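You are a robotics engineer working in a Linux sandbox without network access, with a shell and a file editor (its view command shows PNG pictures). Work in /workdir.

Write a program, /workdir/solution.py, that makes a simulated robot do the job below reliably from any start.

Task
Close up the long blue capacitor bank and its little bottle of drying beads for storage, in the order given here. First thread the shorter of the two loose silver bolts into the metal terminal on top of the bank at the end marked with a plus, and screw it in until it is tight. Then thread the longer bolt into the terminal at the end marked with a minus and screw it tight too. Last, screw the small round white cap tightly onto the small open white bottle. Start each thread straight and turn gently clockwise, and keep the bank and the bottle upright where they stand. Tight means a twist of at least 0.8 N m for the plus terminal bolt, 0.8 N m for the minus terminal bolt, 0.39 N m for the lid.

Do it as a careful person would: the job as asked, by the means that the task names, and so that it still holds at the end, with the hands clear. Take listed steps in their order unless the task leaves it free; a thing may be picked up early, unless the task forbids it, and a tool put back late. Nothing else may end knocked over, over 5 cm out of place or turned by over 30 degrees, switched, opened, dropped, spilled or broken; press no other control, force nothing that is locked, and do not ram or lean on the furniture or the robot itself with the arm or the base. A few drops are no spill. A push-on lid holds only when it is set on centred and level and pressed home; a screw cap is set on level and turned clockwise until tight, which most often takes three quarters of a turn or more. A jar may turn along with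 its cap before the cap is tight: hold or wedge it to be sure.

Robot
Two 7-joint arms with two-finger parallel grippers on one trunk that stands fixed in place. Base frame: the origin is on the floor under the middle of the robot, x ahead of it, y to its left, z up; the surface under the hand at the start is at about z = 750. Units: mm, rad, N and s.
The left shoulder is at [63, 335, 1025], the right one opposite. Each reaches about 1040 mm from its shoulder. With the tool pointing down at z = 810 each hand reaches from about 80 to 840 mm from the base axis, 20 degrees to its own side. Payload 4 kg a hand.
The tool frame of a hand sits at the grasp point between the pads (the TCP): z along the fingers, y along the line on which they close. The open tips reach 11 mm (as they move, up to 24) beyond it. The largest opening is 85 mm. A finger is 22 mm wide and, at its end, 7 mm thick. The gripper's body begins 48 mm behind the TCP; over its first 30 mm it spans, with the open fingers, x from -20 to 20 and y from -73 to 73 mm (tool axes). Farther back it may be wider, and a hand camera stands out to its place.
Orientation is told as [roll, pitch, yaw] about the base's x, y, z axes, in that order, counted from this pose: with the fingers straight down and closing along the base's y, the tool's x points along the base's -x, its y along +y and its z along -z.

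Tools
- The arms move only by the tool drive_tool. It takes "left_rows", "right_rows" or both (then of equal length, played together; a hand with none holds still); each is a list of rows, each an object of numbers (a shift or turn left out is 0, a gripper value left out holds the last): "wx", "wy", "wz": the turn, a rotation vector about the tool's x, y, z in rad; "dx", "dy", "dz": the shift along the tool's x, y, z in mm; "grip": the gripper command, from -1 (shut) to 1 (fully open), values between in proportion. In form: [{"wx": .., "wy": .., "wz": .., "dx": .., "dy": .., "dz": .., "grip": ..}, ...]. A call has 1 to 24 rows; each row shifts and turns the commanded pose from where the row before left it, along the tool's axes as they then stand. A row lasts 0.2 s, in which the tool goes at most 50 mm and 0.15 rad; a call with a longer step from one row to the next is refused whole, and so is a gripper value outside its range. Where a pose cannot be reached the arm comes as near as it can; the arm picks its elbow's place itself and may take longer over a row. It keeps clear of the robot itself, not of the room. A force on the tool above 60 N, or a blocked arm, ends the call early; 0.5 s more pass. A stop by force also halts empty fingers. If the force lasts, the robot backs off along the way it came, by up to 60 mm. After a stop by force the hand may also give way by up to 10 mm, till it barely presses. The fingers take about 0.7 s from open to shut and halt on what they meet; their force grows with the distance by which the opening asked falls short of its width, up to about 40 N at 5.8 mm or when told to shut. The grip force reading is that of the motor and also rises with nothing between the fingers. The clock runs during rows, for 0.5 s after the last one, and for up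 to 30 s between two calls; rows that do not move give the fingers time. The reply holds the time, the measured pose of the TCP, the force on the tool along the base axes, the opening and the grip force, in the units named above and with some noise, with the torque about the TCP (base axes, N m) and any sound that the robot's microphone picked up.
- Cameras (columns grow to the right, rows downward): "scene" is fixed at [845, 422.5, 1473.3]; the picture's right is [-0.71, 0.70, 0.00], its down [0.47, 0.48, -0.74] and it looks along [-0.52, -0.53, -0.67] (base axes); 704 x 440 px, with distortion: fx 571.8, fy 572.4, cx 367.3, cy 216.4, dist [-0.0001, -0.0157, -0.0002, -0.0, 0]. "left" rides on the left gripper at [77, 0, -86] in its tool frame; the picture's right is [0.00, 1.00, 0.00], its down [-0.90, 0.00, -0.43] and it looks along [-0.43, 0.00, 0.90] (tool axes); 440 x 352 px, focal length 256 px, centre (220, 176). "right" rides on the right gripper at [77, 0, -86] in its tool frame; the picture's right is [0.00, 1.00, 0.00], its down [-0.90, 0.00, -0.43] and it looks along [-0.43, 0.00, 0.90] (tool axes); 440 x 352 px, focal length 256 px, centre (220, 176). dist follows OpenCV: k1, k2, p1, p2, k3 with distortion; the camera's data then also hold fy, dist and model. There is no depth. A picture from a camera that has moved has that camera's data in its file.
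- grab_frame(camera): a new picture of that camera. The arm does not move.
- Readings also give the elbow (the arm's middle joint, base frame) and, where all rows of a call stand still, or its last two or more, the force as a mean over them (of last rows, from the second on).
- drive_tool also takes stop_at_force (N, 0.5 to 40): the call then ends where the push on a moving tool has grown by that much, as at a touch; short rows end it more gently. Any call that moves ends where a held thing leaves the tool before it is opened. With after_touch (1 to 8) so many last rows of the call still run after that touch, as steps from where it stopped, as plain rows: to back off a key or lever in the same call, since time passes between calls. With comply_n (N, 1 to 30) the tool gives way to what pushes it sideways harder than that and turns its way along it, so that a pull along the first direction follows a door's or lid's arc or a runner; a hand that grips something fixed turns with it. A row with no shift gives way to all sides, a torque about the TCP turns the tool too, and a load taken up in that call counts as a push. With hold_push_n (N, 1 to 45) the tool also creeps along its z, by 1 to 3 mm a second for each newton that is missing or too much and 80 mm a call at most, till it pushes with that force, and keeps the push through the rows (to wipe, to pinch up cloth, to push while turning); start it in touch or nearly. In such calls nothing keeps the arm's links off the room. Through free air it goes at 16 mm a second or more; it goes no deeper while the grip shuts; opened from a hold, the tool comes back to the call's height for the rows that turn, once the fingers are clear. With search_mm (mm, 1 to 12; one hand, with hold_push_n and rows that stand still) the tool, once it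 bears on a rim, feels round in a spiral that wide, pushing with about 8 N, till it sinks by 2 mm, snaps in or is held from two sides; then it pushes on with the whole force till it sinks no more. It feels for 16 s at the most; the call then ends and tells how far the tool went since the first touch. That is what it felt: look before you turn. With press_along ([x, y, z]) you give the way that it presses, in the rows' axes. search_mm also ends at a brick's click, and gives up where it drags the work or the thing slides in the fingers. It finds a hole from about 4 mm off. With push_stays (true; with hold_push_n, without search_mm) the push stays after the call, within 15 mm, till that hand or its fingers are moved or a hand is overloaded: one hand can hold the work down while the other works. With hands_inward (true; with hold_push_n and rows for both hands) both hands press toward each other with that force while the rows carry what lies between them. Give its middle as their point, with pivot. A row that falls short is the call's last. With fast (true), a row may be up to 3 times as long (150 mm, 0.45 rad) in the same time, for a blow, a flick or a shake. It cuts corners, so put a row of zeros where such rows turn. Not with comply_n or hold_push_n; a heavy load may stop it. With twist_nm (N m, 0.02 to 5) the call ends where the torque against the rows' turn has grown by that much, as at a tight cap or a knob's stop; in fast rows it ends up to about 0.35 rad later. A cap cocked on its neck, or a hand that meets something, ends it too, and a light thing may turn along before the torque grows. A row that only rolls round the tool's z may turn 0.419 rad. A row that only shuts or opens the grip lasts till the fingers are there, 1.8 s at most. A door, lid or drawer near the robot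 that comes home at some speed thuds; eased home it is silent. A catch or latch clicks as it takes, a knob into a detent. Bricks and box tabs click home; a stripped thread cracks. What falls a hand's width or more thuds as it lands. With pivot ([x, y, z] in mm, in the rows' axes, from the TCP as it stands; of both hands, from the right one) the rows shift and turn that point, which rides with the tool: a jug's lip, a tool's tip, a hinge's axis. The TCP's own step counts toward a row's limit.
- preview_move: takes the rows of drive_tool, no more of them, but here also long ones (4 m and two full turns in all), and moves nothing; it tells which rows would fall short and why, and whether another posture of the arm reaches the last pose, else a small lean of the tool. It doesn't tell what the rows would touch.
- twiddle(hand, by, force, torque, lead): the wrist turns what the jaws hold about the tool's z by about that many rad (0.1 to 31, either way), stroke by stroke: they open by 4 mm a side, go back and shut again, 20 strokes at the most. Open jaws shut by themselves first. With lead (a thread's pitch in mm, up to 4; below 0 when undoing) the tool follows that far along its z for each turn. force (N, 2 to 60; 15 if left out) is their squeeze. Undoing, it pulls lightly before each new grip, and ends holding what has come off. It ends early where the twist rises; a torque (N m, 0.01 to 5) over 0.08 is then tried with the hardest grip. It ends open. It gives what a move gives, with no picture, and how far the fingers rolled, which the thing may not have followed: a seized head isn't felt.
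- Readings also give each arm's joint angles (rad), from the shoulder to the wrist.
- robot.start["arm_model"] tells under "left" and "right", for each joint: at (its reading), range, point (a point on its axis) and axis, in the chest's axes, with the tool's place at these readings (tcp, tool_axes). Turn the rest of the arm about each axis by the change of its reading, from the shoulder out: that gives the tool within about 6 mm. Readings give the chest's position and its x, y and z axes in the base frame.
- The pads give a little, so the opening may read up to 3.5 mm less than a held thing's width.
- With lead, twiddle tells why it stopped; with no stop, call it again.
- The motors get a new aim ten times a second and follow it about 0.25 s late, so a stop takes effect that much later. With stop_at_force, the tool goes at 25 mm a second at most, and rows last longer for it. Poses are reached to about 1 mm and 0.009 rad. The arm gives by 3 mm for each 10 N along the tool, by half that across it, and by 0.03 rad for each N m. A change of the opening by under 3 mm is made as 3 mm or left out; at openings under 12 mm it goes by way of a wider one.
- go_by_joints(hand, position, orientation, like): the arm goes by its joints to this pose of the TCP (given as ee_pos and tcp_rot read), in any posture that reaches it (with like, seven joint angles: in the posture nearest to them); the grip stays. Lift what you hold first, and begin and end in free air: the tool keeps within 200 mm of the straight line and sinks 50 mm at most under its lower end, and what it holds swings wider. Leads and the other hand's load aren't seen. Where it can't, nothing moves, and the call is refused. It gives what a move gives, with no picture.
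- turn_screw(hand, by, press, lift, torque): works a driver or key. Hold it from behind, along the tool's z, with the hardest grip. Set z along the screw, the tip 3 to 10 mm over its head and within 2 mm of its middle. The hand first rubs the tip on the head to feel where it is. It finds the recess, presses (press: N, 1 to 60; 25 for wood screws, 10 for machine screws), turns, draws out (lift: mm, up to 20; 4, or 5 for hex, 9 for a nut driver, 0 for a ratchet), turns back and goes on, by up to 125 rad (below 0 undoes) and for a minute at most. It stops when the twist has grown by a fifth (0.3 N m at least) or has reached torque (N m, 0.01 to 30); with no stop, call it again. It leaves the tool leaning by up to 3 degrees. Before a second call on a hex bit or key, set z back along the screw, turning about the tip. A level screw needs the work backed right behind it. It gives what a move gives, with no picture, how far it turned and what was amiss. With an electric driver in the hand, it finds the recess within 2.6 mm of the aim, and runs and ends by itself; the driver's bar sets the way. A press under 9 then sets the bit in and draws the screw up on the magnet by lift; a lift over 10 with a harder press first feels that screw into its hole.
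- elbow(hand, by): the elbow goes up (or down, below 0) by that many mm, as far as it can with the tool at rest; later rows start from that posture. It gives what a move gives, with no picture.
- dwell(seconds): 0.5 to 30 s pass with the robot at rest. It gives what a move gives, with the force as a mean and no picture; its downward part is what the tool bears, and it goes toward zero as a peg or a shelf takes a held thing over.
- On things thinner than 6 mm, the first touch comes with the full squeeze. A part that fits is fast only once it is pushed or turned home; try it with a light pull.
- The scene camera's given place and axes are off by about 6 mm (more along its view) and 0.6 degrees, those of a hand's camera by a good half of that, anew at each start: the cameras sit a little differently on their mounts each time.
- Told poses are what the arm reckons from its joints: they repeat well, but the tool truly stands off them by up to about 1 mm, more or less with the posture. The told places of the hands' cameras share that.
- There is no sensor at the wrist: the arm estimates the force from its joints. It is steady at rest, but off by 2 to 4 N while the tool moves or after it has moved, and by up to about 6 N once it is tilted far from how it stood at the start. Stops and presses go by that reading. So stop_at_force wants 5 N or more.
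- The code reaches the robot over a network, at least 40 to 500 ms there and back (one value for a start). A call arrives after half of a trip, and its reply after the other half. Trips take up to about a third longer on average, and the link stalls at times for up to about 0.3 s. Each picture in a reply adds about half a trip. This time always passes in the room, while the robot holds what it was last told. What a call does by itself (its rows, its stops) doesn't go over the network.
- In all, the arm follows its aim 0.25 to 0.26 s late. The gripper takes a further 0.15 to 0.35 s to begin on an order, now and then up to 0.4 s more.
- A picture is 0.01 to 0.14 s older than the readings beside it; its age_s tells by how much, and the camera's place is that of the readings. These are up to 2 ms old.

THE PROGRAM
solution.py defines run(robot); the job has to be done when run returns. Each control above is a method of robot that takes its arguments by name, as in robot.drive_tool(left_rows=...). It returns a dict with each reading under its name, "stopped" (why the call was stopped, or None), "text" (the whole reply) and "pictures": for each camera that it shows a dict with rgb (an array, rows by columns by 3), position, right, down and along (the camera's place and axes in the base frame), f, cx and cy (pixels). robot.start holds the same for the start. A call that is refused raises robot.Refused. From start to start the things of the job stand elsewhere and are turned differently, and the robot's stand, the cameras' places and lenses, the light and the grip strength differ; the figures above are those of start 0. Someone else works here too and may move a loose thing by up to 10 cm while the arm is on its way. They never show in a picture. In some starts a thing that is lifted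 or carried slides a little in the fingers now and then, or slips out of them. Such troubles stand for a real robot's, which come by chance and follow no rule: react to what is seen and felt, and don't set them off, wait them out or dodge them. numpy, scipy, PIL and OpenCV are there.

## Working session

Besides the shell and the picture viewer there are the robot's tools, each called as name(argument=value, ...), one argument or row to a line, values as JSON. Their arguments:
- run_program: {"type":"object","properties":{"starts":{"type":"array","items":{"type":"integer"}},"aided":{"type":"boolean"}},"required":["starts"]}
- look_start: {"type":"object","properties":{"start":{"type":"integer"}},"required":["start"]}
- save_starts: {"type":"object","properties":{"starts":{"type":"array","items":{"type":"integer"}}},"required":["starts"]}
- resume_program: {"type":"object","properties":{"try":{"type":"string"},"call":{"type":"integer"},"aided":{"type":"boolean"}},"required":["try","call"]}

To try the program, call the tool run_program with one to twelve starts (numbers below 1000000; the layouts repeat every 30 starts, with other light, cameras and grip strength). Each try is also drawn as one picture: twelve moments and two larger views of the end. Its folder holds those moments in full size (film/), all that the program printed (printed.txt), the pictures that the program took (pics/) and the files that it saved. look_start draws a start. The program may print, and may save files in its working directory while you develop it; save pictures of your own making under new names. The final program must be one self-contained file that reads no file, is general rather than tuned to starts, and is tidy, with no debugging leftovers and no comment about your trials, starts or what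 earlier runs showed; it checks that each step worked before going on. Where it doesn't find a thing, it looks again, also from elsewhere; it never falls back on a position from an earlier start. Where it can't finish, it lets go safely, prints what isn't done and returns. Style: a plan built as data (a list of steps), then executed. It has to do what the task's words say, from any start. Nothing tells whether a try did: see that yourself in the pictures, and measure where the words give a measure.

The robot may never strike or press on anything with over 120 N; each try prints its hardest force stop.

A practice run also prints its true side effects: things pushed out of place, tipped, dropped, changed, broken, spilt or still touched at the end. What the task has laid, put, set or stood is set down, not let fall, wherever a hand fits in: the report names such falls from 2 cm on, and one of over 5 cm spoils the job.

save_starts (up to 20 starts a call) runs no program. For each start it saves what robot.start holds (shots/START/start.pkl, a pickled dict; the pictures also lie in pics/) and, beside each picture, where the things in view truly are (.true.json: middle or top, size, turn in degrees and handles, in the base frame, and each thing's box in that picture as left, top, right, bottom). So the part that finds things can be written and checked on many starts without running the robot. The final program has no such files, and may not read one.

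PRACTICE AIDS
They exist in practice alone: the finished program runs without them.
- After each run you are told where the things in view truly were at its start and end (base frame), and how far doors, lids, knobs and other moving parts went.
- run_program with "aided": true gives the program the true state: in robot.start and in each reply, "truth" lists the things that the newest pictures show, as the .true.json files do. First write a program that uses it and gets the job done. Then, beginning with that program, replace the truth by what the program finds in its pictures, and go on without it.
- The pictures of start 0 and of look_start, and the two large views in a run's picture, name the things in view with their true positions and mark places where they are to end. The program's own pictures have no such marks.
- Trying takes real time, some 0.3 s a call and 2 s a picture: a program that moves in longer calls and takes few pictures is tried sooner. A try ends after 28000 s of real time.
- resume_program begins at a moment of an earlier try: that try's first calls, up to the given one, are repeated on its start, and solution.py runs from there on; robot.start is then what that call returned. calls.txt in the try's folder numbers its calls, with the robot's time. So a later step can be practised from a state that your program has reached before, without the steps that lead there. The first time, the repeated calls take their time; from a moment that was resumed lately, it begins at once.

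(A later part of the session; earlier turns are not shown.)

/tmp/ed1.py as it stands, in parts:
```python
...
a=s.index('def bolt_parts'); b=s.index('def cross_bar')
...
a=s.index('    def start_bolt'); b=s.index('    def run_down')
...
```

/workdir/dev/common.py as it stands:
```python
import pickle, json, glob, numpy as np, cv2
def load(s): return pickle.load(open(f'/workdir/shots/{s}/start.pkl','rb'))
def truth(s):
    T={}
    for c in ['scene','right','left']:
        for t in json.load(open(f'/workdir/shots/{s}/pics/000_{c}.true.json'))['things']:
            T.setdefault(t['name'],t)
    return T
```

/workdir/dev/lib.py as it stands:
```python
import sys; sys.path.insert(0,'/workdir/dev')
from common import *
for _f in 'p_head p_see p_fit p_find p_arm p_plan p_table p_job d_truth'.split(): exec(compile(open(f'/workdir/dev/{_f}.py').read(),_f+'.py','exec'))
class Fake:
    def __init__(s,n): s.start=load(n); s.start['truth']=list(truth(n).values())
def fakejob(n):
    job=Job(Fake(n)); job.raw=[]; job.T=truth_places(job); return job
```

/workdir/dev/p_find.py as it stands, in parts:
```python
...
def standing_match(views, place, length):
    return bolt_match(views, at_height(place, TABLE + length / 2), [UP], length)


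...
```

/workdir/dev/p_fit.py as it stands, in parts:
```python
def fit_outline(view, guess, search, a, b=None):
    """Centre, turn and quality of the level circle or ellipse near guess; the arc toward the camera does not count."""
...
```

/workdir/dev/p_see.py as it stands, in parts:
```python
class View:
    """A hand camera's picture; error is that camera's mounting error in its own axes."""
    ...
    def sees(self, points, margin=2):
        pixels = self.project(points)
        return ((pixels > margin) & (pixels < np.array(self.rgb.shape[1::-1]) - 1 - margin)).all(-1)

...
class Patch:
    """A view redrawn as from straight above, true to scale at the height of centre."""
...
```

run_program(
  starts=[150,151,153,157,160,163,165,168,172,175],
  aided=true,
)

```text
start 150: the program ran to its end; ended at 336 s after 165 calls; force stops 0; side effects: plus bolt tipped; minus bolt tipped; gel bottle/cap is still touched; minus bolt was dropped, not set down; plus bolt was dropped, not set down; picture: runs/039_start150/film.png
truly, at the start (base frame, mm): supercapacitor bank middle [569.0, -50.0, 821.0], turned 104.0 degrees; silica gel bottle middle [533.0, 185.0, 782.0], turned 148.0 degrees; plus terminal bolt middle [380.0, -130.0, 776.0], turned 90.0 degrees; plus terminal nut middle [380.0, -130.0, 765.0], turned to 90.0 degrees (shut 0.0, open 7862.0); plus terminal washer middle [380.0, -130.0, 758.0], slid to -0.2 (shut 0.0, open 27.0); lid middle [370.0, 170.0, 756.0], turned 90.0 degrees; insulating tape middle [620.0, 200.0, 759.0], turned 90.0 degrees; minus terminal bolt middle [380.0, 30.0, 784.0], turned 90.0 degrees; minus terminal nut middle [380.0, 30.0, 765.0], turned to 90.0 degrees (shut 0.0, open 12470.0); steel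 parts dish middle [650.0, 395.0, 771.0], turned 90.0 degrees; minus terminal washer middle [380.0, 30.0, 758.0], slid to -0.2 (shut 0.0, open 43.0); nine-volt battery middle [718.0, 215.0, 774.0], turned 75.0 degrees; round battery middle [715.0, 291.0, 757.0], turned 78.0 degrees; nine-volt battery middle [730.0, 165.0, 774.0], turned 100.0 degrees; round battery middle [750.0, 291.0, 757.0], turned 98.0 degrees
truly, at the end (base frame, mm): supercapacitor bank middle [569.0, -50.0, 821.0], turned 104.0 degrees; silica gel bottle middle [539.0, 193.0, 782.0], turned 163.0 degrees; lid middle [447.0, 641.0, 874.0], turned -110.0 degrees; pen pot middle [595.0, 620.0, 799.0], turned 90.0 degrees; black box lid middle [626.0, -534.0, 813.0], turned 105.0 degrees; black storage box middle [626.0, -534.0, 789.0], turned 105.0 degrees; yellow duster middle [752.0, 587.0, 751.0], its own corners [[855.0, 487.0, 751.0], [854.0, 684.0, 751.0], [655.0, 684.0, 751.0], [657.0, 487.0, 752.0]], 100% lying open; disc case lid middle [628.0, -540.0, 760.0], turned to -0.0 degrees (shut 0.0, open 175.0); steel parts dish middle [650.0, 395.0, 771.0], turned 90.0 degrees; clear disc case middle [628.0, -540.0, 754.0], turned 105.0 degrees; shrink-wrapped pack of blank discs middle [714.0, -670.0, 782.0], turned 90.0 degrees; disc spindle middle [714.0, -670.0, 804.0], turned 90.0 degrees
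truly, parts that move: plus terminal nut turns from 0 (shut) to 7862 (open) degrees: 90 at the start, 90 to 90 on the way, 90 at the end; plus terminal washer slides from 0 (shut) to 27 (open) mm: -0.2 at the start, -0.2 to 0 on the way, 0 at the end; minus terminal nut turns from 0 (shut) to 12470 (open) degrees: 90 at the start, 90 to 90.7 on the way, 90.7 at the end; minus terminal washer slides from 0 (shut) to 43 (open) mm: -0.2 at the start, -0.2 to -0.1 on the way, -0.1 at the end; disc case lid turns from 0 (shut) to 175 (open) degrees: -0 at the start, -0 to -0 on the way, -0 at the end; black probe-end clip lever turns from 0 (shut) to 38 (open) degrees: 3.1 at the start, 3.1 to 3.1 on the way, 3.1 at the end; red probe-end clip lever turns from 0 (shut) to 38 (open) degrees: 3.4 at the start, 3.4 to 3.4 on the way, 3.4 at the end; multimeter range dial turns from 0 (shut) to 180 (open) degrees: 54 at the start, 54 to 54 on the way, 54 at the end

start 151: the program ran to its end; ended at 325 s after 155 calls; force stops 0; side effects: plus bolt tipped; minus bolt tipped; plus bolt on the floor; gel bottle/cap was dropped, not set down; plus bolt was dropped, not set down; picture: runs/039_start151/film.png
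truly, at the start (base frame, mm): supercapacitor bank middle [457.0, -52.0, 821.0], turned 93.0 degrees; silica gel bottle middle [455.0, 327.0, 782.0], turned 67.0 degrees; plus terminal bolt middle [380.0, -130.0, 776.0], turned 90.0 degrees; minus terminal bolt middle [380.0, 30.0, 784.0], turned 90.0 degrees; plus terminal nut middle [380.0, -130.0, 765.0], turned to 90.0 degrees (shut 0.0, open 7862.0); plus terminal washer middle [380.0, -130.0, 758.0], slid to -0.2 (shut 0.0, open 27.0); minus terminal nut middle [380.0, 30.0, 765.0], turned to 90.0 degrees (shut 0.0, open 12470.0); minus terminal washer middle [380.0, 30.0, 758.0], slid to -0.2 (shut 0.0, open 43.0); lid middle [370.0, 170.0, 756.0], turned 90.0 degrees
truly, at the end (base frame, mm): supercapacitor bank middle [457.0, -52.0, 821.0], turned 93.0 degrees; silica gel bottle middle [455.0, 327.0, 782.0], turned 67.0 degrees; minus terminal washer middle [450.0, 94.0, 902.0], slid to 0.0 (shut 0.0, open 43.0); minus terminal nut middle [451.0, 88.0, 902.0], turned to 90.0 degrees (shut 0.0, open 12470.0); minus terminal bolt middle [455.0, 69.0, 901.0], turned -4.0 degrees; lid middle [406.0, 218.0, 756.0], turned 164.0 degrees; black box lid middle [626.0, -534.0, 813.0], turned 105.0 degrees; black storage box middle [626.0, -534.0, 789.0], turned 105.0 degrees; disc case lid middle [628.0, -540.0, 760.0], turned to -0.0 degrees (shut 0.0, open 175.0); clear disc case middle [628.0, -540.0, 754.0], turned 105.0 degrees; insulating tape middle [620.0, 200.0, 759.0], turned 90.0 degrees
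truly, parts that move: plus terminal nut turns from 0 (shut) to 7862 (open) degrees: 90 at the start, 90 to 90 on the way, 90 at the end; plus terminal washer slides from 0 (shut) to 27 (open) mm: -0.2 at the start, -0.2 to -0.2 on the way, -0.2 at the end; minus terminal nut turns from 0 (shut) to 12470 (open) degrees: 90 at the start, 90 to 90 on the way, 90 at the end; minus terminal washer slides from 0 (shut) to 43 (open) mm: -0.2 at the start, -0.2 to 0 on the way, 0 at the end; disc case lid turns from 0 (shut) to 175 (open) degrees: -0 at the start, -0 to -0 on the way, -0 at the end; black probe-end clip lever turns from 0 (shut) to 38 (open) degrees: 3.1 at the start, 3.1 to 3.1 on the way, 3.1 at the end; multimeter range dial turns from 0 (shut) to 180 (open) degrees: 54 at the start, 54 to 54 on the way, 54 at the end; minus spring washer slides from 0 (shut) to 44 (open) mm: 0.3 at the start, 0.3 to 0.3 on the way, 0.3 at the end

start 153: the program ran to its end; ended at 335 s after 166 calls; force stops 0; side effects: plus bolt tipped; minus bolt tipped; minus bolt was dropped, not set down; plus bolt was dropped, not set down; picture: runs/039_start153/film.png
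truly, at the start (base frame, mm): supercapacitor bank middle [652.0, -119.0, 821.0], turned 76.0 degrees; silica gel bottle middle [504.0, 385.0, 782.0], turned 168.0 degrees; lid middle [420.0, 120.0, 756.0], turned 90.0 degrees; steel parts dish middle [700.0, 345.0, 771.0], turned 90.0 degrees; insulating tape middle [670.0, 150.0, 759.0], turned 90.0 degrees; plus terminal bolt middle [430.0, -180.0, 776.0], turned 90.0 degrees; minus terminal bolt middle [430.0, -20.0, 784.0], turned 90.0 degrees; plus terminal nut middle [430.0, -180.0, 765.0], turned to 90.0 degrees (shut 0.0, open 7862.0); plus terminal washer middle [430.0, -180.0, 758.0], slid to -0.2 (shut 0.0, open 27.0); minus terminal nut middle [430.0, -20.0, 765.0], turned to 90.0 degrees (shut 0.0, open 12470.0); minus terminal washer middle [430.0, -20.0, 758.0], slid to -0.2 (shut 0.0, open 43.0); round battery middle [765.0, 240.0, 757.0], turned 78.0 degrees; pen pot middle [645.0, 570.0, 799.0], turned 90.0 degrees; nine-volt battery middle [768.0, 165.0, 774.0], turned 75.0 degrees
truly, at the end (base frame, mm): supercapacitor bank middle [652.0, -119.0, 821.0], turned 76.0 degrees; silica gel bottle middle [504.0, 385.0, 782.0], turned 168.0 degrees; lid middle [520.0, 239.0, 756.0], turned 48.0 degrees; steel parts dish middle [700.0, 345.0, 771.0], turned 90.0 degrees; insulating tape middle [670.0, 150.0, 759.0], turned 90.0 degrees; minus terminal bolt middle [532.0, 26.0, 761.0], turned 129.0 degrees; minus terminal nut middle [517.0, 16.0, 763.0], turned to 90.0 degrees (shut 0.0, open 12470.0); minus terminal washer middle [512.0, 13.0, 764.0], slid to 0.0 (shut 0.0, open 43.0); black box lid middle [676.0, -584.0, 813.0], turned 105.0 degrees; black storage box middle [676.0, -584.0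, 789.0], turned 105.0 degrees; disc case lid middle [678.0, -590.0, 760.0], turned to -0.0 degrees (shut 0.0, open 175.0); clear disc case middle [678.0, -590.0, 754.0], turned 105.0 degrees
truly, parts that move: plus terminal nut turns from 0 (shut) to 7862 (open) degrees: 90 at the start, 90 to 90 on the way, 90 at the end; plus terminal washer slides from 0 (shut) to 27 (open) mm: -0.2 at the start, -0.2 to 0 on the way, 0 at the end; minus terminal nut turns from 0 (shut) to 12470 (open) degrees: 90 at the start, 90 to 90 on the way, 90 at the end; minus terminal washer slides from 0 (shut) to 43 (open) mm: -0.2 at the start, -0.2 to 0 on the way, 0 at the end; disc case lid turns from 0 (shut) to 175 (open) degrees: -0 at the start, -0 to -0 on the way, -0 at the end; black probe-end clip lever turns from 0 (shut) to 38 (open) degrees: 3.1 at the start, 3.1 to 3.1 on the way, 3.1 at the end; multimeter hold button slides from 0 (shut) to 2 (open) mm: -0 at the start, -0 to -0 on the way, -0 at the end; multimeter range dial turns from 0 (shut) to 180 (open) degrees: 54 at the start, 54 to 54 on the way, 54 at the end

start 157: the program ran to its end; ended at 303 s after 159 calls; force stops 0; side effects: plus bolt tipped; gel bottle/cap on the floor; minus bolt was dropped, not set down; plus bolt was dropped, not set down; gel bottle/cap was dropped, not set down; picture: runs/039_start157/film.png
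truly, at the start (base frame, mm): supercapacitor bank middle [513.0, -166.0, 821.0], turned -176.0 degrees; silica gel bottle middle [303.0, 324.0, 782.0], turned 157.0 degrees; minus terminal bolt middle [380.0, -70.0, 784.0], turned 90.0 degrees; plus terminal bolt middle [380.0, -230.0, 776.0], turned 90.0 degrees; plus terminal nut middle [380.0, -230.0, 765.0], turned to 90.0 degrees (shut 0.0, open 7862.0); plus terminal washer middle [380.0, -230.0, 758.0], slid to -0.2 (shut 0.0, open 27.0); minus terminal nut middle [380.0, -70.0, 765.0], turned to 90.0 degrees (shut 0.0, open 12470.0); lid middle [370.0, 70.0, 756.0], turned 90.0 degrees; minus terminal washer middle [380.0, -70.0, 758.0], slid to -0.2 (shut 0.0, open 43.0); insulating tape middle [620.0, 100.0, 759.0], turned 90.0 degrees; steel parts dish middle [650.0, 295.0, 771.0], turned 90.0 degrees
truly, at the end (base frame, mm): supercapacitor bank middle [513.0, -166.0, 821.0], turned -176.0 degrees; silica gel bottle middle [303.0, 324.0, 782.0], turned 157.0 degrees; minus terminal bolt middle [364.0, -124.0, 784.0], turned 75.0 degrees; minus terminal nut middle [364.0, -124.0, 765.0], turned to 90.0 degrees (shut 0.0, open 12470.0); minus terminal washer middle [364.0, -124.0, 758.0], slid to -0.2 (shut 0.0, open 43.0); pen pot middle [595.0, 520.0, 799.0], turned 90.0 degrees; plus spring washer middle [504.0, -89.0, 764.0], slid to 0.3 (shut 0.0, open 28.0); plus terminal washer middle [506.0, -90.0, 764.0], slid to 3.7 (shut 0.0, open 27.0); plus terminal bolt middle [517.0, -97.0, 762.0], turned -128.0 degrees; yellow duster middle [752.0, 487.0, 751.0], its own corners [[855.0, 387.0, 751.0], [854.0, 584.0, 751.0], [656.0, 584.0, 751.0], [657.0, 387.0, 752.0]], 100% lying open; steel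 parts dish middle [650.0, 295.0, 771.0], turned 90.0 degrees
truly, parts that move: plus terminal nut turns from 0 (shut) to 7862 (open) degrees: 90 at the start, 90 to 90 on the way, 90 at the end; plus terminal washer slides from 0 (shut) to 27 (open) mm: -0.2 at the start, -0.2 to 3.7 on the way, 3.7 at the end; minus terminal nut turns from 0 (shut) to 12470 (open) degrees: 90 at the start, 90 to 90 on the way, 90 at the end; minus terminal washer slides from 0 (shut) to 43 (open) mm: -0.2 at the start, -0.2 to -0.2 on the way, -0.2 at the end; disc case lid turns from 0 (shut) to 175 (open) degrees: -0 at the start, -0 to -0 on the way, -0 at the end; multimeter range dial turns from 0 (shut) to 180 (open) degrees: 54 at the start, 54 to 54 on the way, 54 at the end; red probe-end clip lever turns from 0 (shut) to 38 (open) degrees: 3.4 at the start, 3.4 to 3.4 on the way, 3.4 at the end; minus spring washer slides from 0 (shut) to 44 (open) mm: 0.3 at the start, 0.3 to 0.3 on the way, 0.3 at the end

start 160: the program ran to its end; ended at 301 s after 156 calls; force stops 0; side effects: plus bolt tipped; picture: runs/039_start160/film.png
truly, at the start (base frame, mm): supercapacitor bank middle [579.0, -163.0, 821.0], turned 116.0 degrees; silica gel bottle middle [457.0, 418.0, 782.0], turned 28.0 degrees; minus terminal bolt middle [430.0, -20.0, 784.0], turned 90.0 degrees; plus terminal bolt middle [430.0, -180.0, 776.0], turned 90.0 degrees; minus terminal nut middle [430.0, -20.0, 765.0], turned to 90.0 degrees (shut 0.0, open 12470.0); minus terminal washer middle [430.0, -20.0, 758.0], slid to -0.2 (shut 0.0, open 43.0); plus terminal nut middle [430.0, -180.0, 765.0], turned to 90.0 degrees (shut 0.0, open 7862.0); plus terminal washer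 middle [430.0, -180.0, 758.0], slid to -0.2 (shut 0.0, open 27.0); lid middle [420.0, 120.0, 756.0], turned 90.0 degrees; insulating tape middle [670.0, 150.0, 759.0], turned 90.0 degrees; steel parts dish middle [700.0, 345.0, 771.0], turned 90.0 degrees; round battery middle [765.0, 240.0, 757.0], turned 78.0 degrees; nine-volt battery middle [768.0, 165.0, 774.0], turned 75.0 degrees
truly, at the end (base frame, mm): supercapacitor bank middle [579.0, -163.0, 821.0], turned 116.0 degrees; silica gel bottle middle [457.0, 418.0, 782.0], turned 28.0 degrees; lid middle [429.0, 189.0, 756.0], turned 92.0 degrees; insulating tape middle [670.0, 150.0, 759.0], turned 90.0 degrees; minus terminal bolt middle [430.0, -20.0, 784.0], turned 90.0 degrees; steel parts dish middle [700.0, 345.0, 771.0], turned 90.0 degrees; minus terminal nut middle [430.0, -20.0, 765.0], turned to 90.0 degrees (shut 0.0, open 12470.0); minus terminal washer middle [430.0, -20.0, 758.0], slid to -0.2 (shut 0.0, open 43.0); black box lid middle [676.0, -584.0, 813.0], turned 105.0 degrees; round battery middle [765.0, 240.0, 757.0], turned 78.0 degrees; nine-volt battery middle [768.0, 165.0, 774.0], turned 75.0 degrees; black storage box middle [676.0, -584.0, 789.0], turned 105.0 degrees; disc case lid middle [678.0, -590.0, 760.0], turned to -0.0 degrees (shut 0.0, open 175.0); clear disc case middle [678.0, -590.0, 754.0], turned 105.0 degrees; round battery middle [800.0, 240.0, 757.0], turned 98.0 degrees; nine-volt battery middle [780.0, 115.0, 774.0], turned 100.0 degrees
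truly, parts that move: minus terminal nut turns from 0 (shut) to 12470 (open) degrees: 90 at the start, 90 to 90 on the way, 90 at the end; minus terminal washer slides from 0 (shut) to 43 (open) mm: -0.2 at the start, -0.2 to -0.2 on the way, -0.2 at the end; plus terminal nut turns from 0 (shut) to 7862 (open) degrees: 90 at the start, 90 to 90 on the way, 90 at the end; plus terminal washer slides from 0 (shut) to 27 (open) mm: -0.2 at the start, -0.2 to 0 on the way, 0 at the end; disc case lid turns from 0 (shut) to 175 (open) degrees: -0 at the start, -0 to -0 on the way, -0 at the end; black probe-end clip lever turns from 0 (shut) to 38 (open) degrees: 3.1 at the start, 3.1 to 3.1 on the way, 3.1 at the end; multimeter range dial turns from 0 (shut) to 180 (open) degrees: 54 at the start, 54 to 54 on the way, 54 at the end; minus spring washer slides from 0 (shut) to 44 (open) mm: 0.3 at the start, 0.3 to 0.3 on the way, 0.3 at the end

start 163: the program ran to its end; ended at 314 s after 168 calls; force stops 0; side effects: minus bolt tipped; minus bolt was dropped, not set down; plus bolt was dropped, not set down; picture: runs/039_start163/film.png
truly, at the start (base frame, mm): supercapacitor bank middle [501.0, -180.0, 821.0], turned -1.0 degrees; silica gel bottle middle [306.0, 13.0, 782.0], turned -57.0 degrees; lid middle [370.0, 20.0, 756.0], turned 90.0 degrees; plus terminal bolt middle [380.0, -280.0, 776.0], turned 90.0 degrees; plus terminal nut middle [380.0, -280.0, 765.0], turned to 90.0 degrees (shut 0.0, open 7862.0); minus terminal bolt middle [380.0, -120.0, 784.0], turned 90.0 degrees; plus terminal washer middle [380.0, -280.0, 758.0], slid to -0.2 (shut 0.0, open 27.0); minus terminal nut middle [380.0, -120.0, 765.0],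 turned to 90.0 degrees (shut 0.0, open 12470.0); minus terminal washer middle [380.0, -120.0, 758.0], slid to -0.2 (shut 0.0, open 43.0)
truly, at the end (base frame, mm): supercapacitor bank middle [501.0, -180.0, 821.0], turned -1.0 degrees; silica gel bottle middle [306.0, 13.0, 782.0], turned -57.0 degrees; pen pot middle [595.0, 470.0, 799.0], turned 90.0 degrees; lid middle [590.0, 415.0, 765.0], turned -97.0 degrees; yellow duster middle [752.0, 437.0, 751.0], its own corners [[855.0, 337.0, 751.0], [854.0, 534.0, 751.0], [656.0, 534.0, 751.0], [657.0, 337.0, 752.0]], 100% lying open; steel parts dish middle [650.0, 245.0, 771.0], turned 90.0 degrees; black box lid middle [626.0, -684.0, 813.0], turned 105.0 degrees; black storage box middle [626.0, -684.0, 789.0], turned 105.0 degrees; disc case lid middle [628.0, -690.0, 760.0], turned to -0.0 degrees (shut 0.0, open 175.0); clear disc case middle [628.0, -690.0, 754.0], turned 105.0 degrees; black test probe middle [728.0, -493.0, 756.0], turned 57.0 degrees; red test probe middle [773.0, -552.0, 758.0], turned 89.0 degrees; black probe lead middle [772.0, -543.0, 754.0]; red probe-end clip lever middle [775.0, -483.0, 764.0], turned to 3.4 degrees (shut 0.0, open 38.0); black probe-end clip lever middle [758.0, -431.0, 761.0], turned to 3.1 degrees (shut 0.0, open 38.0); red probe-end clip middle [777.0, -480.0, 758.0], turned -95.0 degrees
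truly, parts that move: plus terminal nut turns from 0 (shut) to 7862 (open) degrees: 90 at the start, 90 to 90 on the way, 90 at the end; plus terminal washer slides from 0 (shut) to 27 (open) mm: -0.2 at the start, -0.2 to -0.2 on the way, -0.2 at the end; minus terminal nut turns from 0 (shut) to 12470 (open) degrees: 90 at the start, 90 to 90 on the way, 90 at the end; minus terminal washer slides from 0 (shut) to 43 (open) mm: -0.2 at the start, -0.2 to 0 on the way, 0 at the end; disc case lid turns from 0 (shut) to 175 (open) degrees: -0 at the start, -0 to -0 on the way, -0 at the end; red probe-end clip lever turns from 0 (shut) to 38 (open) degrees: 3.4 at the start, 3.4 to 3.4 on the way, 3.4 at the end; black probe-end clip lever turns from 0 (shut) to 38 (open) degrees: 3.1 at the start, 3.1 to 3.1 on the way, 3.1 at the end; multimeter range dial turns from 0 (shut) to 180 (open) degrees: 54 at the start, 54 to 54 on the way, 54 at the end

start 165: the program ran to its end; ended at 348 s after 161 calls; force stops 0; side effects: plus bolt was dropped, not set down; minus bolt was dropped, not set down; picture: runs/039_start165/film.png
truly, at the start (base frame, mm): supercapacitor bank middle [558.0, -123.0, 821.0], turned -72.0 degrees; silica gel bottle middle [338.0, 441.0, 782.0], turned -24.0 degrees; minus terminal bolt middle [330.0, -20.0, 784.0], turned 90.0 degrees; minus terminal nut middle [330.0, -20.0, 765.0], turned to 90.0 degrees (shut 0.0, open 12470.0); minus terminal washer middle [330.0, -20.0, 758.0], slid to -0.2 (shut 0.0, open 43.0); plus terminal bolt middle [330.0, -180.0, 776.0], turned 90.0 degrees; plus terminal nut middle [330.0, -180.0, 765.0], turned to 90.0 degrees (shut 0.0, open 7862.0); plus terminal washer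 middle [330.0, -180.0, 758.0], slid to -0.2 (shut 0.0, open 27.0); lid middle [320.0, 120.0, 756.0], turned 90.0 degrees; insulating tape middle [570.0, 150.0, 759.0], turned 90.0 degrees; steel parts dish middle [600.0, 345.0, 771.0], turned 90.0 degrees
truly, at the end (base frame, mm): supercapacitor bank middle [558.0, -123.0, 821.0], turned -72.0 degrees; silica gel bottle middle [338.0, 441.0, 782.0], turned -24.0 degrees; lid middle [333.0, 276.0, 756.0], turned 92.0 degrees; black box lid middle [576.0, -584.0, 813.0], turned 105.0 degrees; steel parts dish middle [600.0, 345.0, 771.0], turned 90.0 degrees; black storage box middle [576.0, -584.0, 789.0], turned 105.0 degrees; disc case lid middle [578.0, -590.0, 760.0], turned to -0.0 degrees (shut 0.0, open 175.0); insulating tape middle [570.0, 150.0, 759.0], turned 90.0 degrees; pen pot middle [545.0, 570.0, 799.0], turned 90.0 degrees; clear disc case middle [578.0, -590.0, 754.0], turned 105.0 degrees; blank disc middle [663.0, -721.0, 811.0], turned -150.0 degrees; blank disc middle [663.0, -720.0, 809.0], turned 170.0 degrees; round battery middle [665.0, 240.0, 757.0], turned 78.0 degrees; shrink-wrapped pack of blank discs middle [664.0, -721.0, 782.0], turned 90.0 degrees; disc spindle middle [664.0, -721.0, 804.0], turned 90.0 degrees; nine-volt battery middle [668.0, 165.0, 774.0], turned 75.0 degrees
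truly, parts that move: minus terminal nut turns from 0 (shut) to 12470 (open) degrees: 90 at the start, 90 to 90 on the way, 90 at the end; minus terminal washer slides from 0 (shut) to 43 (open) mm: -0.2 at the start, -0.2 to -0.2 on the way, -0.2 at the end; plus terminal nut turns from 0 (shut) to 7862 (open) degrees: 90 at the start, 90 to 90 on the way, 90 at the end; plus terminal washer slides from 0 (shut) to 27 (open) mm: -0.2 at the start, -0.2 to -0.2 on the way, -0.2 at the end; disc case lid turns from 0 (shut) to 175 (open) degrees: -0 at the start, -0 to -0 on the way, -0 at the end; black probe-end clip lever turns from 0 (shut) to 38 (open) degrees: 3.1 at the start, 3.1 to 3.1 on the way, 3.1 at the end; red probe-end clip lever turns from 0 (shut) to 38 (open) degrees: 3.4 at the start, 3.4 to 3.4 on the way, 3.4 at the end; multimeter range dial turns from 0 (shut) to 180 (open) degrees: 54 at the start, 54 to 54 on the way, 54 at the end

start 168: the program ran to its end; ended at 309 s after 167 calls; force stops 0; side effects: plus bolt tipped; minus bolt tipped; picture: runs/039_start168/film.png
truly, at the start (base frame, mm): supercapacitor bank middle [614.0, -49.0, 821.0], turned -106.0 degrees; silica gel bottle middle [371.0, 342.0, 782.0], turned -150.0 degrees; plus terminal bolt middle [380.0, -130.0, 776.0], turned 90.0 degrees; lid middle [370.0, 170.0, 756.0], turned 90.0 degrees; minus terminal bolt middle [380.0, 30.0, 784.0], turned 90.0 degrees; plus terminal nut middle [380.0, -130.0, 765.0], turned to 90.0 degrees (shut 0.0, open 7862.0); plus terminal washer middle [380.0, -130.0, 758.0], slid to -0.2 (shut 0.0, open 27.0); minus terminal nut middle [380.0, 30.0, 765.0], turned to 90.0 degrees (shut 0.0, open 12470.0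); minus terminal washer middle [380.0, 30.0, 758.0], slid to -0.2 (shut 0.0, open 43.0); insulating tape middle [620.0, 200.0, 759.0], turned 90.0 degrees
truly, at the end (base frame, mm): supercapacitor bank middle [614.0, -49.0, 821.0], turned -106.0 degrees; silica gel bottle middle [371.0, 342.0, 782.0], turned -150.0 degrees; lid middle [381.0, 314.0, 756.0], turned -114.0 degrees; black box lid middle [626.0, -534.0, 813.0], turned 105.0 degrees; black storage box middle [626.0, -534.0, 789.0], turned 105.0 degrees; insulating tape middle [620.0, 200.0, 759.0], turned 90.0 degrees; disc case lid middle [628.0, -540.0, 760.0], turned to -0.0 degrees (shut 0.0, open 175.0); clear disc case middle [628.0, -540.0, 754.0], turned 105.0 degrees; blank disc middle [713.0, -671.0, 811.0], turned -150.0 degrees; blank disc middle [713.0, -670.0, 809.0], turned 170.0 degrees; blank disc middle [713.0, -670.0, 807.0], turned 90.0 degrees; shrink-wrapped pack of blank discs middle [714.0, -671.0, 782.0], turned 90.0 degrees; offcut of white wire middle [694.0, -719.0, 778.0]; disc spindle middle [714.0, -671.0, 804.0], turned 90.0 degrees
truly, parts that move: plus terminal nut turns from 0 (shut) to 7862 (open) degrees: 90 at the start, 89.9 to 90 on the way, 89.9 at the end; plus terminal washer slides from 0 (shut) to 27 (open) mm: -0.2 at the start, -0.2 to 0 on the way, -0.2 at the end; minus terminal nut turns from 0 (shut) to 12470 (open) degrees: 90 at the start, 90 to 90 on the way, 90 at the end; minus terminal washer slides from 0 (shut) to 43 (open) mm: -0.2 at the start, -0.2 to -0 on the way, -0 at the end; disc case lid turns from 0 (shut) to 175 (open) degrees: -0 at the start, -0 to -0 on the way, -0 at the end; black probe-end clip lever turns from 0 (shut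) to 38 (open) degrees: 3.1 at the start, 3.1 to 3.1 on the way, 3.1 at the end; red probe-end clip lever turns from 0 (shut) to 38 (open) degrees: 3.4 at the start, 3.4 to 3.4 on the way, 3.4 at the end; multimeter range dial turns from 0 (shut) to 180 (open) degrees: 54 at the start, 54 to 54 on the way, 54 at the end

start 172: the program ran to its end; ended at 354 s after 164 calls; force stops 0; side effects: plus bolt tipped; minus bolt tipped; gel bottle/cap was dropped, not set down; plus bolt was dropped, not set down; picture: runs/039_start172/film.png
truly, at the start (base frame, mm): supercapacitor bank middle [402.0, -132.0, 821.0], turned -95.0 degrees; silica gel bottle middle [399.0, 238.0, 782.0], turned 130.0 degrees; lid middle [320.0, 120.0, 756.0], turned 90.0 degrees; plus terminal bolt middle [330.0, -180.0, 776.0], turned 90.0 degrees; minus terminal bolt middle [330.0, -20.0, 784.0], turned 90.0 degrees; insulating tape middle [570.0, 150.0, 759.0], turned 90.0 degrees; plus terminal washer middle [330.0, -180.0, 758.0], slid to -0.2 (shut 0.0, open 27.0); minus terminal nut middle [330.0, -20.0, 765.0], turned to 90.0 degrees (shut 0.0, open 12470.0); minus terminal washer middle [330.0, -20.0, 758.0], slid to -0.2 (shut 0.0, open 43.0); steel parts dish middle [600.0, 345.0, 771.0], turned 90.0 degrees; nine-volt battery middle [668.0, 165.0, 774.0], turned 75.0 degrees; round battery middle [665.0, 240.0, 757.0], turned 78.0 degrees
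truly, at the end (base frame, mm): supercapacitor bank middle [402.0, -132.0, 821.0], turned -95.0 degrees; silica gel bottle middle [399.0, 238.0, 782.0], turned 130.0 degrees; lid middle [339.0, 151.0, 756.0], turned 89.0 degrees; minus terminal bolt middle [314.0, 24.0, 761.0], turned -8.0 degrees; minus terminal nut middle [321.0, 7.0, 763.0], turned to 90.0 degrees (shut 0.0, open 12470.0); minus spring washer middle [323.0, 3.0, 764.0], slid to 0.3 (shut 0.0, open 44.0); plus spring washer middle [372.0, 34.0, 764.0], slid to 0.3 (shut 0.0, open 28.0); minus terminal washer middle [324.0, 1.0, 764.0], slid to -0.0 (shut 0.0, open 43.0); plus terminal washer middle [373.0, 33.0, 764.0], slid to 3.7 (shut 0.0, open 27.0); plus terminal bolt middle [374.0, 19.0, 762.0], turned -168.0 degrees; black box lid middle [576.0, -584.0, 813.0], turned 105.0 degrees; black storage box middle [576.0, -584.0, 789.0], turned 105.0 degrees; insulating tape middle [570.0, 150.0, 759.0], turned 90.0 degrees; disc case lid middle [578.0, -590.0, 760.0], turned to -0.0 degrees (shut 0.0, open 175.0); clear disc case middle [578.0, -590.0, 754.0], turned 105.0 degrees; blank disc middle [663.0, -721.0, 811.0], turned -150.0 degrees
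truly, parts that move: plus terminal washer slides from 0 (shut) to 27 (open) mm: -0.2 at the start, -0.2 to 3.7 on the way, 3.7 at the end; minus terminal nut turns from 0 (shut) to 12470 (open) degrees: 90 at the start, 90 to 90 on the way, 90 at the end; minus terminal washer slides from 0 (shut) to 43 (open) mm: -0.2 at the start, -0.2 to 0 on the way, -0 at the end; disc case lid turns from 0 (shut) to 175 (open) degrees: -0 at the start, -0 to -0 on the way, -0 at the end; black probe-end clip lever turns from 0 (shut) to 38 (open) degrees: 3.1 at the start, 3.1 to 3.1 on the way, 3.1 at the end; red probe-end clip lever turns from 0 (shut) to 38 (open) degrees: 3.4 at the start, 3.4 to 3.4 on the way, 3.4 at the end; multimeter range dial turns from 0 (shut) to 180 (open) degrees: 54 at the start, 54 to 54 on the way, 54 at the end; multimeter hold button slides from 0 (shut) to 2 (open) mm: -0 at the start, -0 to -0 on the way, -0 at the end

start 175: the program ran to its end; ended at 325 s after 151 calls; force stops 0; side effects: plus bolt tipped; plus bolt on the floor; minus bolt was dropped, not set down; plus bolt was dropped, not set down; picture: runs/039_start175/film.png
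truly, at the start (base frame, mm): supercapacitor bank middle [477.0, -152.0, 821.0], turned -91.0 degrees; silica gel bottle middle [309.0, 406.0, 782.0], turned -63.0 degrees; steel parts dish middle [600.0, 345.0, 771.0], turned 90.0 degrees; pen pot middle [545.0, 570.0, 799.0], turned 90.0 degrees; minus terminal bolt middle [330.0, -20.0, 784.0], turned 90.0 degrees; minus terminal nut middle [330.0, -20.0, 765.0], turned to 90.0 degrees (shut 0.0, open 12470.0); plus terminal bolt middle [330.0, -180.0, 776.0], turned 90.0 degrees; minus terminal washer middle [330.0, -20.0, 758.0], slid to -0.2 (shut 0.0, open 43.0); round battery middle [665.0, 240.0, 757.0], turned 78.0 degrees; plus terminal nut middle [330.0, -180.0, 765.0], turned to 90.0 degrees (shut 0.0, open 7862.0); insulating tape middle [570.0, 150.0, 759.0], turned 90.0 degrees; plus terminal washer middle [330.0, -180.0, 758.0], slid to -0.2 (shut 0.0, open 27.0); round battery middle [700.0, 240.0, 757.0], turned 98.0 degrees; nine-volt battery middle [668.0, 165.0, 774.0], turned 75.0 degrees; yellow duster middle [702.0, 537.0, 751.0], its own corners [[805.0, 437.0, 751.0], [804.0, 634.0, 751.0], [606.0, 634.0, 751.0], [607.0, 437.0, 752.0]], 100% lying open; lid middle [320.0, 120.0, 756.0], turned 90.0 degrees
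truly, at the end (base frame, mm): supercapacitor bank middle [477.0, -152.0, 821.0], turned -91.0 degrees; silica gel bottle middle [309.0, 406.0, 782.0], turned -63.0 degrees; minus terminal bolt middle [426.0, -219.0, 784.0], turned 59.0 degrees; minus terminal nut middle [426.0, -219.0, 765.0], turned to 90.0 degrees (shut 0.0, open 12470.0); minus terminal washer middle [426.0, -219.0, 758.0], slid to -0.2 (shut 0.0, open 43.0); pen pot middle [545.0, 570.0, 799.0], turned 90.0 degrees; multimeter middle [739.0, -235.0, 766.0], turned 83.0 degrees; yellow duster middle [702.0, 537.0, 751.0], its own corners [[805.0, 437.0, 751.0], [804.0, 634.0, 751.0], [606.0, 634.0, 751.0], [607.0, 437.0, 752.0]], 100% lying open; steel parts dish middle [600.0, 345.0, 771.0], turned 90.0 degrees
truly, parts that move: minus terminal nut turns from 0 (shut) to 12470 (open) degrees: 90 at the start, 90 to 90 on the way, 90 at the end; minus terminal washer slides from 0 (shut) to 43 (open) mm: -0.2 at the start, -0.2 to -0.2 on the way, -0.2 at the end; plus terminal nut turns from 0 (shut) to 7862 (open) degrees: 90 at the start, 90 to 90 on the way, 90 at the end; plus terminal washer slides from 0 (shut) to 27 (open) mm: -0.2 at the start, -0.2 to -0.2 on the way, -0.2 at the end; multimeter range dial turns from 0 (shut) to 180 (open) degrees: 54 at the start, 54 to 54 on the way, 54 at the end; disc case lid turns from 0 (shut) to 175 (open) degrees: -0 at the start, -0 to -0 on the way, -0 at the end; multimeter hold button slides from 0 (shut) to 2 (open) mm: -0 at the start, -0 to -0 on the way, -0 at the end; black probe-end clip lever turns from 0 (shut) to 38 (open) degrees: 3.1 at the start, 3.1 to 3.1 on the way, 3.1 at the end
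```

```bash
cd /workdir/runs; for d in 039_start*; do echo "== $d"; grep -vE "sight|CAL|  cap|pick |gripped" $d/log.txt | sed "s/'//g; s/centre: //; s/\.0\b//g; s/, /,/g" | cut -c1-140; done
```

```text
== 039_start150
short bolt [380,-130,759.3] [0.43,0.2]
long bolt [380,30,759.3] [0.15,0.44]
false [711.17,205.92,776] [0.09,0.08]
false [547.33,110.77,784] [0.04,0.03]
false [718.17,215.92,776] [0.21,0.08]
drop short bolt 0.29 [445.8,-151.7,973.5]
drop long bolt 0.95 [521.5,107.9,988.7]
drop cap 0.34 [425.3,175.2,940.3]
short bolt {[410,-131,762],yaw: 58,tilt: 98,foot_top_z: [746,777]} [[419,-136,763],[425,-139,764]]
long bolt {[521,108,927],yaw: 87,tilt: 0,foot_top_z: [893,961]} [[521,108,908],[521,108,901]]
cap {[480,586,1044],yaw: 160,tilt: 0,foot_top_z: [1038,1050]} [[569,-50,821],[533,185,782],[626,-534,813],[626,-534,789],[628,-540,760],[628
== 039_start151
short bolt [380,-130,759.3] [0.35,0.14]
long bolt [380,30,759.3] [0.13,0.37]
false [449.34,128.66,784] [0.06,0.05]
false [707.54,158.21,784] [0,-0.03]
false [498.53,71.47,776] [0.09,0.15]
drop short bolt 0.49 [423,-170.3,972.9]
drop long bolt 0.96 [447.1,112.3,989.5]
drop cap 0.2 [386.4,201.5,939.7]
short bolt unseen
long bolt {[455,69,901],yaw: -4,tilt: 92,foot_top_z: [889,912]} [[450,94,902],[451,88,902]]
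cap {[406,218,756],yaw: 164,tilt: 180,foot_top_z: [750,762]} [[457,-52,821],[455,327,782],[595,620,799],[650,395,771],[450,94,902],[455,69,9
== 039_start153
short bolt [430,-180,759.3] [0.41,0.14]
long bolt [430,-20,759.3] [0.28,0.58]
false [347.53,335.83,776] [0.06,0.03]
false [572.62,-291.25,784] [0,0.03]
false [505.12,-267.5,776] [0.03,0.08]
drop short bolt 0.37 [499.6,-214.4,972.9]
drop long bolt 0.2 [482.1,-6.8,989.5]
drop cap 0.31 [446,203.5,871.1]
short bolt {[468,-179,762],yaw: 34,tilt: 98,foot_top_z: [746,777]} [[475,-188,763],[479,-192,764]]
long bolt {[532,26,761],yaw: 129,tilt: 95,foot_top_z: [746,777]} [[517,16,763],[512,13,764]]
cap {[520,239,756],yaw: 48,tilt: 180,foot_top_z: [750,762]} [[652,-119,821],[504,385,782],[676,-584,813],[676,-584,789],[678,-590,760],[678,
== 039_start157
short bolt [380,-230,759.3] [0.46,0.25]
long bolt [380,-70,759.3] [0.18,0.49]
false [333,295.47,784] [0.07,0.05]
SETBACK the right hand cannot reach [ -37. -253.  880.]
false [294.98,-492.23,784] [0.04,0.04]
drop short bolt 0.8 [614.6,-170,973.8]
drop long bolt 0.52 [362.7,-125.2,988.8]
drop cap 0.82 [314.6,280.3,872.5]
short bolt {[614,-170,917],yaw: 83,tilt: 0,foot_top_z: [891,942]} [[614,-170,906],[614,-170,899]]
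long bolt {[364,-124,784],yaw: 75,tilt: 0,foot_top_z: [750,818]} [[364,-124,765],[364,-124,758]]
cap unseen
== 039_start160
short bolt [430,-180,759.3] [0.45,0.15]
long bolt [430,-20,759.3] [0.18,0.44]
false [599.79,-539.43,784] [-0.02,0.03]
false [545.37,-126.09,776] [0,0]
false [489.38,388.76,776] [0.09,0.09]
drop short bolt 0.57 [556.5,-252.6,973.3]
SETBACK the long bolt is not where it was
drop cap 0.22 [428.3,184.4,870.9]
short bolt {[516,-242,762],yaw: 36,tilt: 98,foot_top_z: [748,775]} [[526,-244,763],[532,-246,764]]
long bolt {[430,-20,784],yaw: 90,tilt: 0,foot_top_z: [750,818]} [[430,-20,765],[430,-20,758]]
cap {[429,189,756],yaw: 92,tilt: 0,foot_top_z: [750,762]} [[579,-163,821],[457,418,782],[676,-584,813],[676,-584,789],[645,570,799],[678,-59
== 039_start163
short bolt [380,-280,759.3] [0.38,0.17]
long bolt [380,-120,759.3] [0.07,0.37]
SETBACK the right hand cannot reach [  95. -246.  928.]
false [341.4,-24.05,776] [0.04,-0.04]
false [714.65,53.8,776] [0.02,0.03]
drop short bolt 0.55 [358.8,-223.4,973.7]
drop long bolt 0.61 [556.2,-158.3,988.4]
drop cap 0.86 [315.4,14.8,871.4]
short bolt {[359,-223,776],yaw: 138,tilt: 0,foot_top_z: [750,802]} [[359,-223,765],[359,-223,758]]
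long bolt {[507,-134,761],yaw: -79,tilt: 95,foot_top_z: [747,776]} [[526,-132,763],[532,-131,764]]
cap {[590,415,765],yaw: -97,tilt: 90,foot_top_z: [749,781]} [[501,-180,821],[306,13,782],[626,-684,813],[595,470,799],[626,-684,789],[628,-6
== 039_start165
short bolt [330,-180,759.3] [0.46,0.19]
long bolt [330,-20,759.3] [0.22,0.57]
false [303.59,617.4,776] [0.08,0.04]
false [371.75,414.02,784] [0.12,0.11]
false [524.31,-274.96,784] [0.06,0.1]
drop short bolt 0.13 [353.7,-151.6,973]
drop long bolt 0.57 [490.1,-168.5,988.4]
drop cap 0.47 [329.4,272,872]
short bolt {[354,-151,776],yaw: 61,tilt: 0,foot_top_z: [750,802]} [[354,-151,765],[354,-151,758]]
long bolt {[489,-168,784],yaw: 71,tilt: 0,foot_top_z: [750,818]} [[489,-168,765],[489,-168,758]]
cap {[333,276,756],yaw: 92,tilt: 0,foot_top_z: [750,762]} [[558,-123,821],[338,441,782],[576,-584,813],[576,-584,789],[578,-590,760],[545,57
== 039_start168
short bolt [380,-130,759.3] [0.47,0.19]
long bolt [380,30,759.3] [0.15,0.47]
false [401.1,314.63,776] [0.1,0.1]
SETBACK the left hand cannot reach [-30. 363. 880.]
false [711.6,202.63,784] [0.09,0.01]
SETBACK the left hand was stopped in row 4 (left hand): the held thing left the tool; the commanded pose is now the measured one
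drop long bolt 0.54 [481.1,-97.8,989]
drop cap 0.55 [370.6,264.2,870.8]
short bolt {[411,-103,762],yaw: 25,tilt: 98,foot_top_z: [746,777]} [[402,-89,764],[406,-94,763]]
long bolt {[498,-170,761],yaw: -168,tilt: 95,foot_top_z: [746,777]} [[490,-146,764],[492,-152,763]]
cap {[381,314,756],yaw: -114,tilt: 180,foot_top_z: [750,762]} [[614,-49,821],[371,342,782],[626,-534,813],[626,-534,789],[628,-540,760],[628
== 039_start172
short bolt [330,-180,759.3] [0.32,0.14]
long bolt [330,-20,759.3] [0.16,0.38]
false [613.21,-512.58,784] [-0.1,-0.06]
false [477.96,-572.33,784] [0.07,0.04]
false [674.7,107.62,776] [0.2,0.08]
drop short bolt 0.52 [375.3,-73.6,973.4]
SETBACK the right hand missed the long bolt
drop cap 0.25 [339.7,149.8,940]
short bolt {[374,19,762],yaw: -168,tilt: 99,foot_top_z: [746,777]} [[373,33,764],[373,30,763]]
long bolt {[314,24,761],yaw: -8,tilt: 95,foot_top_z: [748,775]} [[324,1,764],[321,7,763]]
cap {[339,151,756],yaw: 89,tilt: 0,foot_top_z: [750,762]} [[402,-132,821],[399,238,782],[576,-584,813],[576,-584,789],[578,-590,760],[545,57
== 039_start175
short bolt [330,-180,759.3] [0.38,0.18]
long bolt [330,-20,759.3] [0.21,0.39]
false [344.2,374.19,776] [0.11,0.1]
false [863.09,338.06,776] [0.14,0.1]
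false [477.52,-575.17,784] [0.1,0.04]
drop short bolt 0.79 [448.5,-30.2,972.4]
drop long bolt 0.67 [426.3,-220.3,990.1]
drop cap 0.39 [315.8,232.8,871.2]
short bolt unseen
long bolt {[426,-219,784],yaw: 59,tilt: 0,foot_top_z: [750,818]} [[426,-219,765],[426,-219,758]]
cap unseen
```

```bash
cd /workdir/runs; f(){ sed 's/\[[-0-9., ]*\] el \[[^]]*\]//' | cut -c1-150; }; grep -B6 -A1 "left the tool" 039_start168/trace.txt | f; grep -A4 "pick long" 039_start160/log.txt | cut -c1-150;  grep -A4 "pick long" 039_start172/log.txt | cut -c1-150; grep -A5 "pick cap" 039_start150/log.txt | cut -c1-150; grep -B4 -A4 "425.3, 175.2" 039_start150/trace.txt | f; grep -n "425.3" 039_start150/calls.txt | head -3; cat /workdir/dev/e3[23].py | head -60
```

```text
172.3 drive l 2 [380.3, -130.3, 795.2] [0, 0, 124]  F [0.8, -0.3, 1.2] 34.8  
173.2 drive l 2 [379.3, -129.6, 794.0] [0, 0, 125]  F [1.3, -0.4, 1.6] 34.8  
174.2 drive l 2 [379.3, -129.7, 794.0] [0, 0, 125]  F [1.4, -0.3, 1.6] 34.8  
175.8 drive l 3 [379.3, -129.5, 795.3] [0, 0, 125]  F [2.1, -0.8, 0.4] 16.9  
177.1 drive l 4 [380.2, -129.4, 819.9] [0, 0, 125]  F [-0.2, -0.2, -2.8] 16.9  
178.7 drive l 5 [379.7, -128.8, 973.9] [0, 0, 125]  F [0.1, -0.7, 1.6] 16.9  
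180.3 drive l 4 [468.3, -55.0, 973.4] [0, -1, 125]  F [1.4, -1.2, 1.3] 0.0 stopped in row 4 (left hand): the held thing left the tool; the commanded p
181.8 drive l 3 [468.2, -55.1, 973.4] [0, -1, 125]  F [1.4, -1.2, 1.4] 14.0  
  pick long bolt right 1.0 angle 50.53 dip 72.81 24.0
  sight long bolt [418.36, -25.54, 759.3] off [-11.64, -5.54] 0.0 0.5
  sight long bolt [420.08, -27.18, 759.3] off [1.72, -1.63] 0.0 0.12
SETBACK the long bolt is not where it was
  sight bottle [456.4, 419.0, 814.0] off [-0.6, 1.0] 26.38 0.99
  pick long bolt right 0.95 angle 29.64 dip 72.81 24.0
  sight long bolt [329.18, -6.48, 759.3] off [-0.82, 13.52] 0.0 0.39
  sight long bolt [332.73, -3.04, 759.3] off [3.55, 3.45] 0.0 0.47
SETBACK the right hand missed the long bolt
  sight bottle [398.56, 238.44, 814.0] off [-0.44, 0.44] 137.54 0.82
  pick cap left 1.09 angle -38.01 dip 90.0 10.0
  sight cap [370.14, 170.33, 762.0] off [0.14, 0.33] 0.0 0.99
  sight cap [369.74, 170.12, 762.0] off [-0.4, -0.21] 0.0 0.78
  gripped [369.5, 169.5, 775.3] yaw [0.0, -0.52, 141.98] F [-1.2, -1.4, 1.4] T [0.33, -0.17, -0.08] 30.4  []
drop cap 0.34 [425.3, 175.2, 940.3]
short bolt {'centre': [410.0, -131.0, 762.0], 'yaw': 58.0, 'tilt': 98, 'foot_top_z': [746.0, 777.0]} [[419.0, -136.0, 763.0], [425.0, -139.0, 764.0]]
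261.5 drive l 2 [369.5, 170.5, 775.6] [0, 0, 142]  F [-0.9, -1.5, 1.9] 47.2  
263.4 drive l 3 [369.5, 169.5, 775.3] [0, -1, 142]  F [-1.2, -1.4, 1.4] 30.4  
264.8 drive l 4 [369.3, 169.7, 801.1] [0, -1, 142]  F [-2.4, 0.6, 2.0] 30.4  
266.5 drive l 5 [369.2, 170.3, 940.0] [0, 0, 142]  F [-1.1, -1.8, 3.9] 30.4  
267.7 drive l 3 [425.3, 175.2, 940.3] [0, -1, 142]  F [-1.1, -2.1, 2.6] 30.4  
270.8 drive l 12 [478.5, 588.1, 1059.5] [0, 0, -149]  F [-0.8, -2.2, 4.4] 30.4  
271.9 drive l 2 [480.4, 586.0, 1060.0] [0, 0, -149]  F [-0.1, -2.2, 4.9] 30.4  
273.6 drive l 5 [461.2, 446.1, 1070.6] [0, 0, -160]  F [-1.5, -0.3, 1.9] 30.4  
275.7 drive l 6 [409.9, 257.4, 1069.3] [0, 0, -161]  F [-1.0, -0.6, 1.5] 30.4  
def run(robot):
    job=Job(robot); L,R=job.arms
    t,h=(L,R) if L.position[2]>R.position[2] else (R,L)
    def yaw():
        T={x['name']:x for x in robot.grab_frame(camera=t.name)['truth']}
        return [(T[n]['yaw'],T[n]['centre']) for n in('lid','silica gel bottle') if n in T]
    c=t.position.copy(); a0=t.angle
    t.grip(42); t.move(c,pointing(a0+1.2),within=0.7); t.grip(0); say('shut',t.twist(c),h.twist(c),t.read('grasp_force'),yaw())
    for i in range(24):
        t.drive(t.rows_about(c,0.04,step=0.05)+[{}]*2)
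        say(round(np.degrees(t.angle),1),'T',t.twist(c),h.twist(c),t.opening,h.opening,'F',t.read('contact_force'),h.read('contact_force'),yaw(),extra(job.link.readings))
    t.grip(42); say('open',t.twist(c),h.twist(c),yaw())
def run(robot):
    job=Job(robot); hook(job,robot); job.survey(); D={'survey':[(a.name,p) for a,p in job.views],'close':[]}
    try: T=truth_places(job)
    except KeyError as e:
        print('missing',e); D['raw']=[o.get('truth') for o in job.raw]; pickle.dump(D,open('data.pkl','wb')); return
    D['T']=T; D['places']=dict(job.places); n=len(job.raw)
    try:
        job.calibrate('left'); job.calibrate('right')
        D['cal']=[(list(o['pictures'])[0],list(o['pictures'].values())[0]) for o in job.raw[n:]]
        D['err']={a.name:a.camera_error for a in job.arms}
        for name in ('short bolt','long bolt','plus','minus','bottle'):
            p=job.places[name]; arm=job.left if p[1]>0 else job.right
            job.park(job.other(arm))
            for side in (-1,1):
                a=arm.facing(p)+side*QUARTER
                q=at_height(p-15*heading(a),job.floor(p,p)+25)
                job.travel(arm,q,pointing(a))
                D['close'].append((name,arm.name,arm.view().picture))
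    except Setback as e: print('SETBACK',e)
    D['T2']=truth_places(job)
    pickle.dump(D,open('data.pkl','wb'))
```

```bash
cd /workdir/dev; ls ../runs/039_start160/pics | wc -l; ls ../runs/039_start160/pics | head -5; cat > v42.py <<'EOF'
from lib import *
import re
def pics(run):
    out=[]
    for f in sorted(glob.glob(f'/workdir/runs/{run}/pics/*.json')):
        if 'true' in f or 'scene' in f: continue
        j=json.load(open(f)); j['rgb']=cv2.imread(f[:-5]+'.png')[...,::-1]; j['file']=f; out.append(j)
    return out
def cal(run):
    E={}
    for l in open(f'/workdir/runs/{run}/log.txt'):
        if l.startswith('CAL'): E[l.split()[1]]=np.array(eval(re.search(r'\[.*?\]',l).group()))/[1,1,1,1000,1000,1000]
    return E
def pickviews(run,p):
    E=cal(run); out=[]
    for j in pics(run):
        v=View(j,E['left' if 'left' in j['file'][-12:] else 'right'])
        if np.linalg.norm(v.place-p)<235 and v.sees(p,20): out.append(v)
    return out
if __name__=='__main__':
    ims=[]
    for run,p in (('039_start160',[430,-20,759.3]),('039_start172',[330,-20,759.3])):
        p=np.array(p,float)
        for v in pickviews(run,p):
            im=cv2.resize(Patch(v,p,45,0.4).rgb.astype(np.uint8),(300,300)); cv2.circle(im,(150,150),int(14/0.3),(0,255,0),1); ims.append(im)
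            print(v.picture['file'][-22:],(v.place-p).round(),fit_outline(v,p,4,14),standing_match([v],p,68)[:2])
    cv2.imwrite('/tmp/a.png',np.hstack(ims)[...,::-1])
EOF
python v42.py
```

```text
110
000_left.json
000_left.png
000_right.json
000_right.png
000_scene.json
60/pics/064_right.json [-63. -38. 202.] (array([430.07583185, -20.21638062, 759.3       ]), np.float64(0.0), np.float64(0.7857142857142857)) (np.float64(0.3328556480252709), array([431., -21., 784.]))
60/pics/121_right.json [ 29.  36. 221.] (array([428.9508773 , -22.34927787, 759.3       ]), np.float64(0.0), np.float64(0.43534346128764906)) (np.float64(0.25473146272554625), array([431., -21., 784.]))
60/pics/123_right.json [ 17.  31. 190.] (array([433.04158223, -17.9071393 , 759.3       ]), np.float64(0.0), np.float64(0.23726278709040746)) (np.float64(0.25351575717617025), array([426., -20., 784.]))
72/pics/123_right.json [ 40.  37. 202.] (array([326.52289381, -22.23472887, 759.3       ]), np.float64(0.0), np.float64(0.0)) (np.float64(0.033400114417997305), array([325., -12., 784.]))
```

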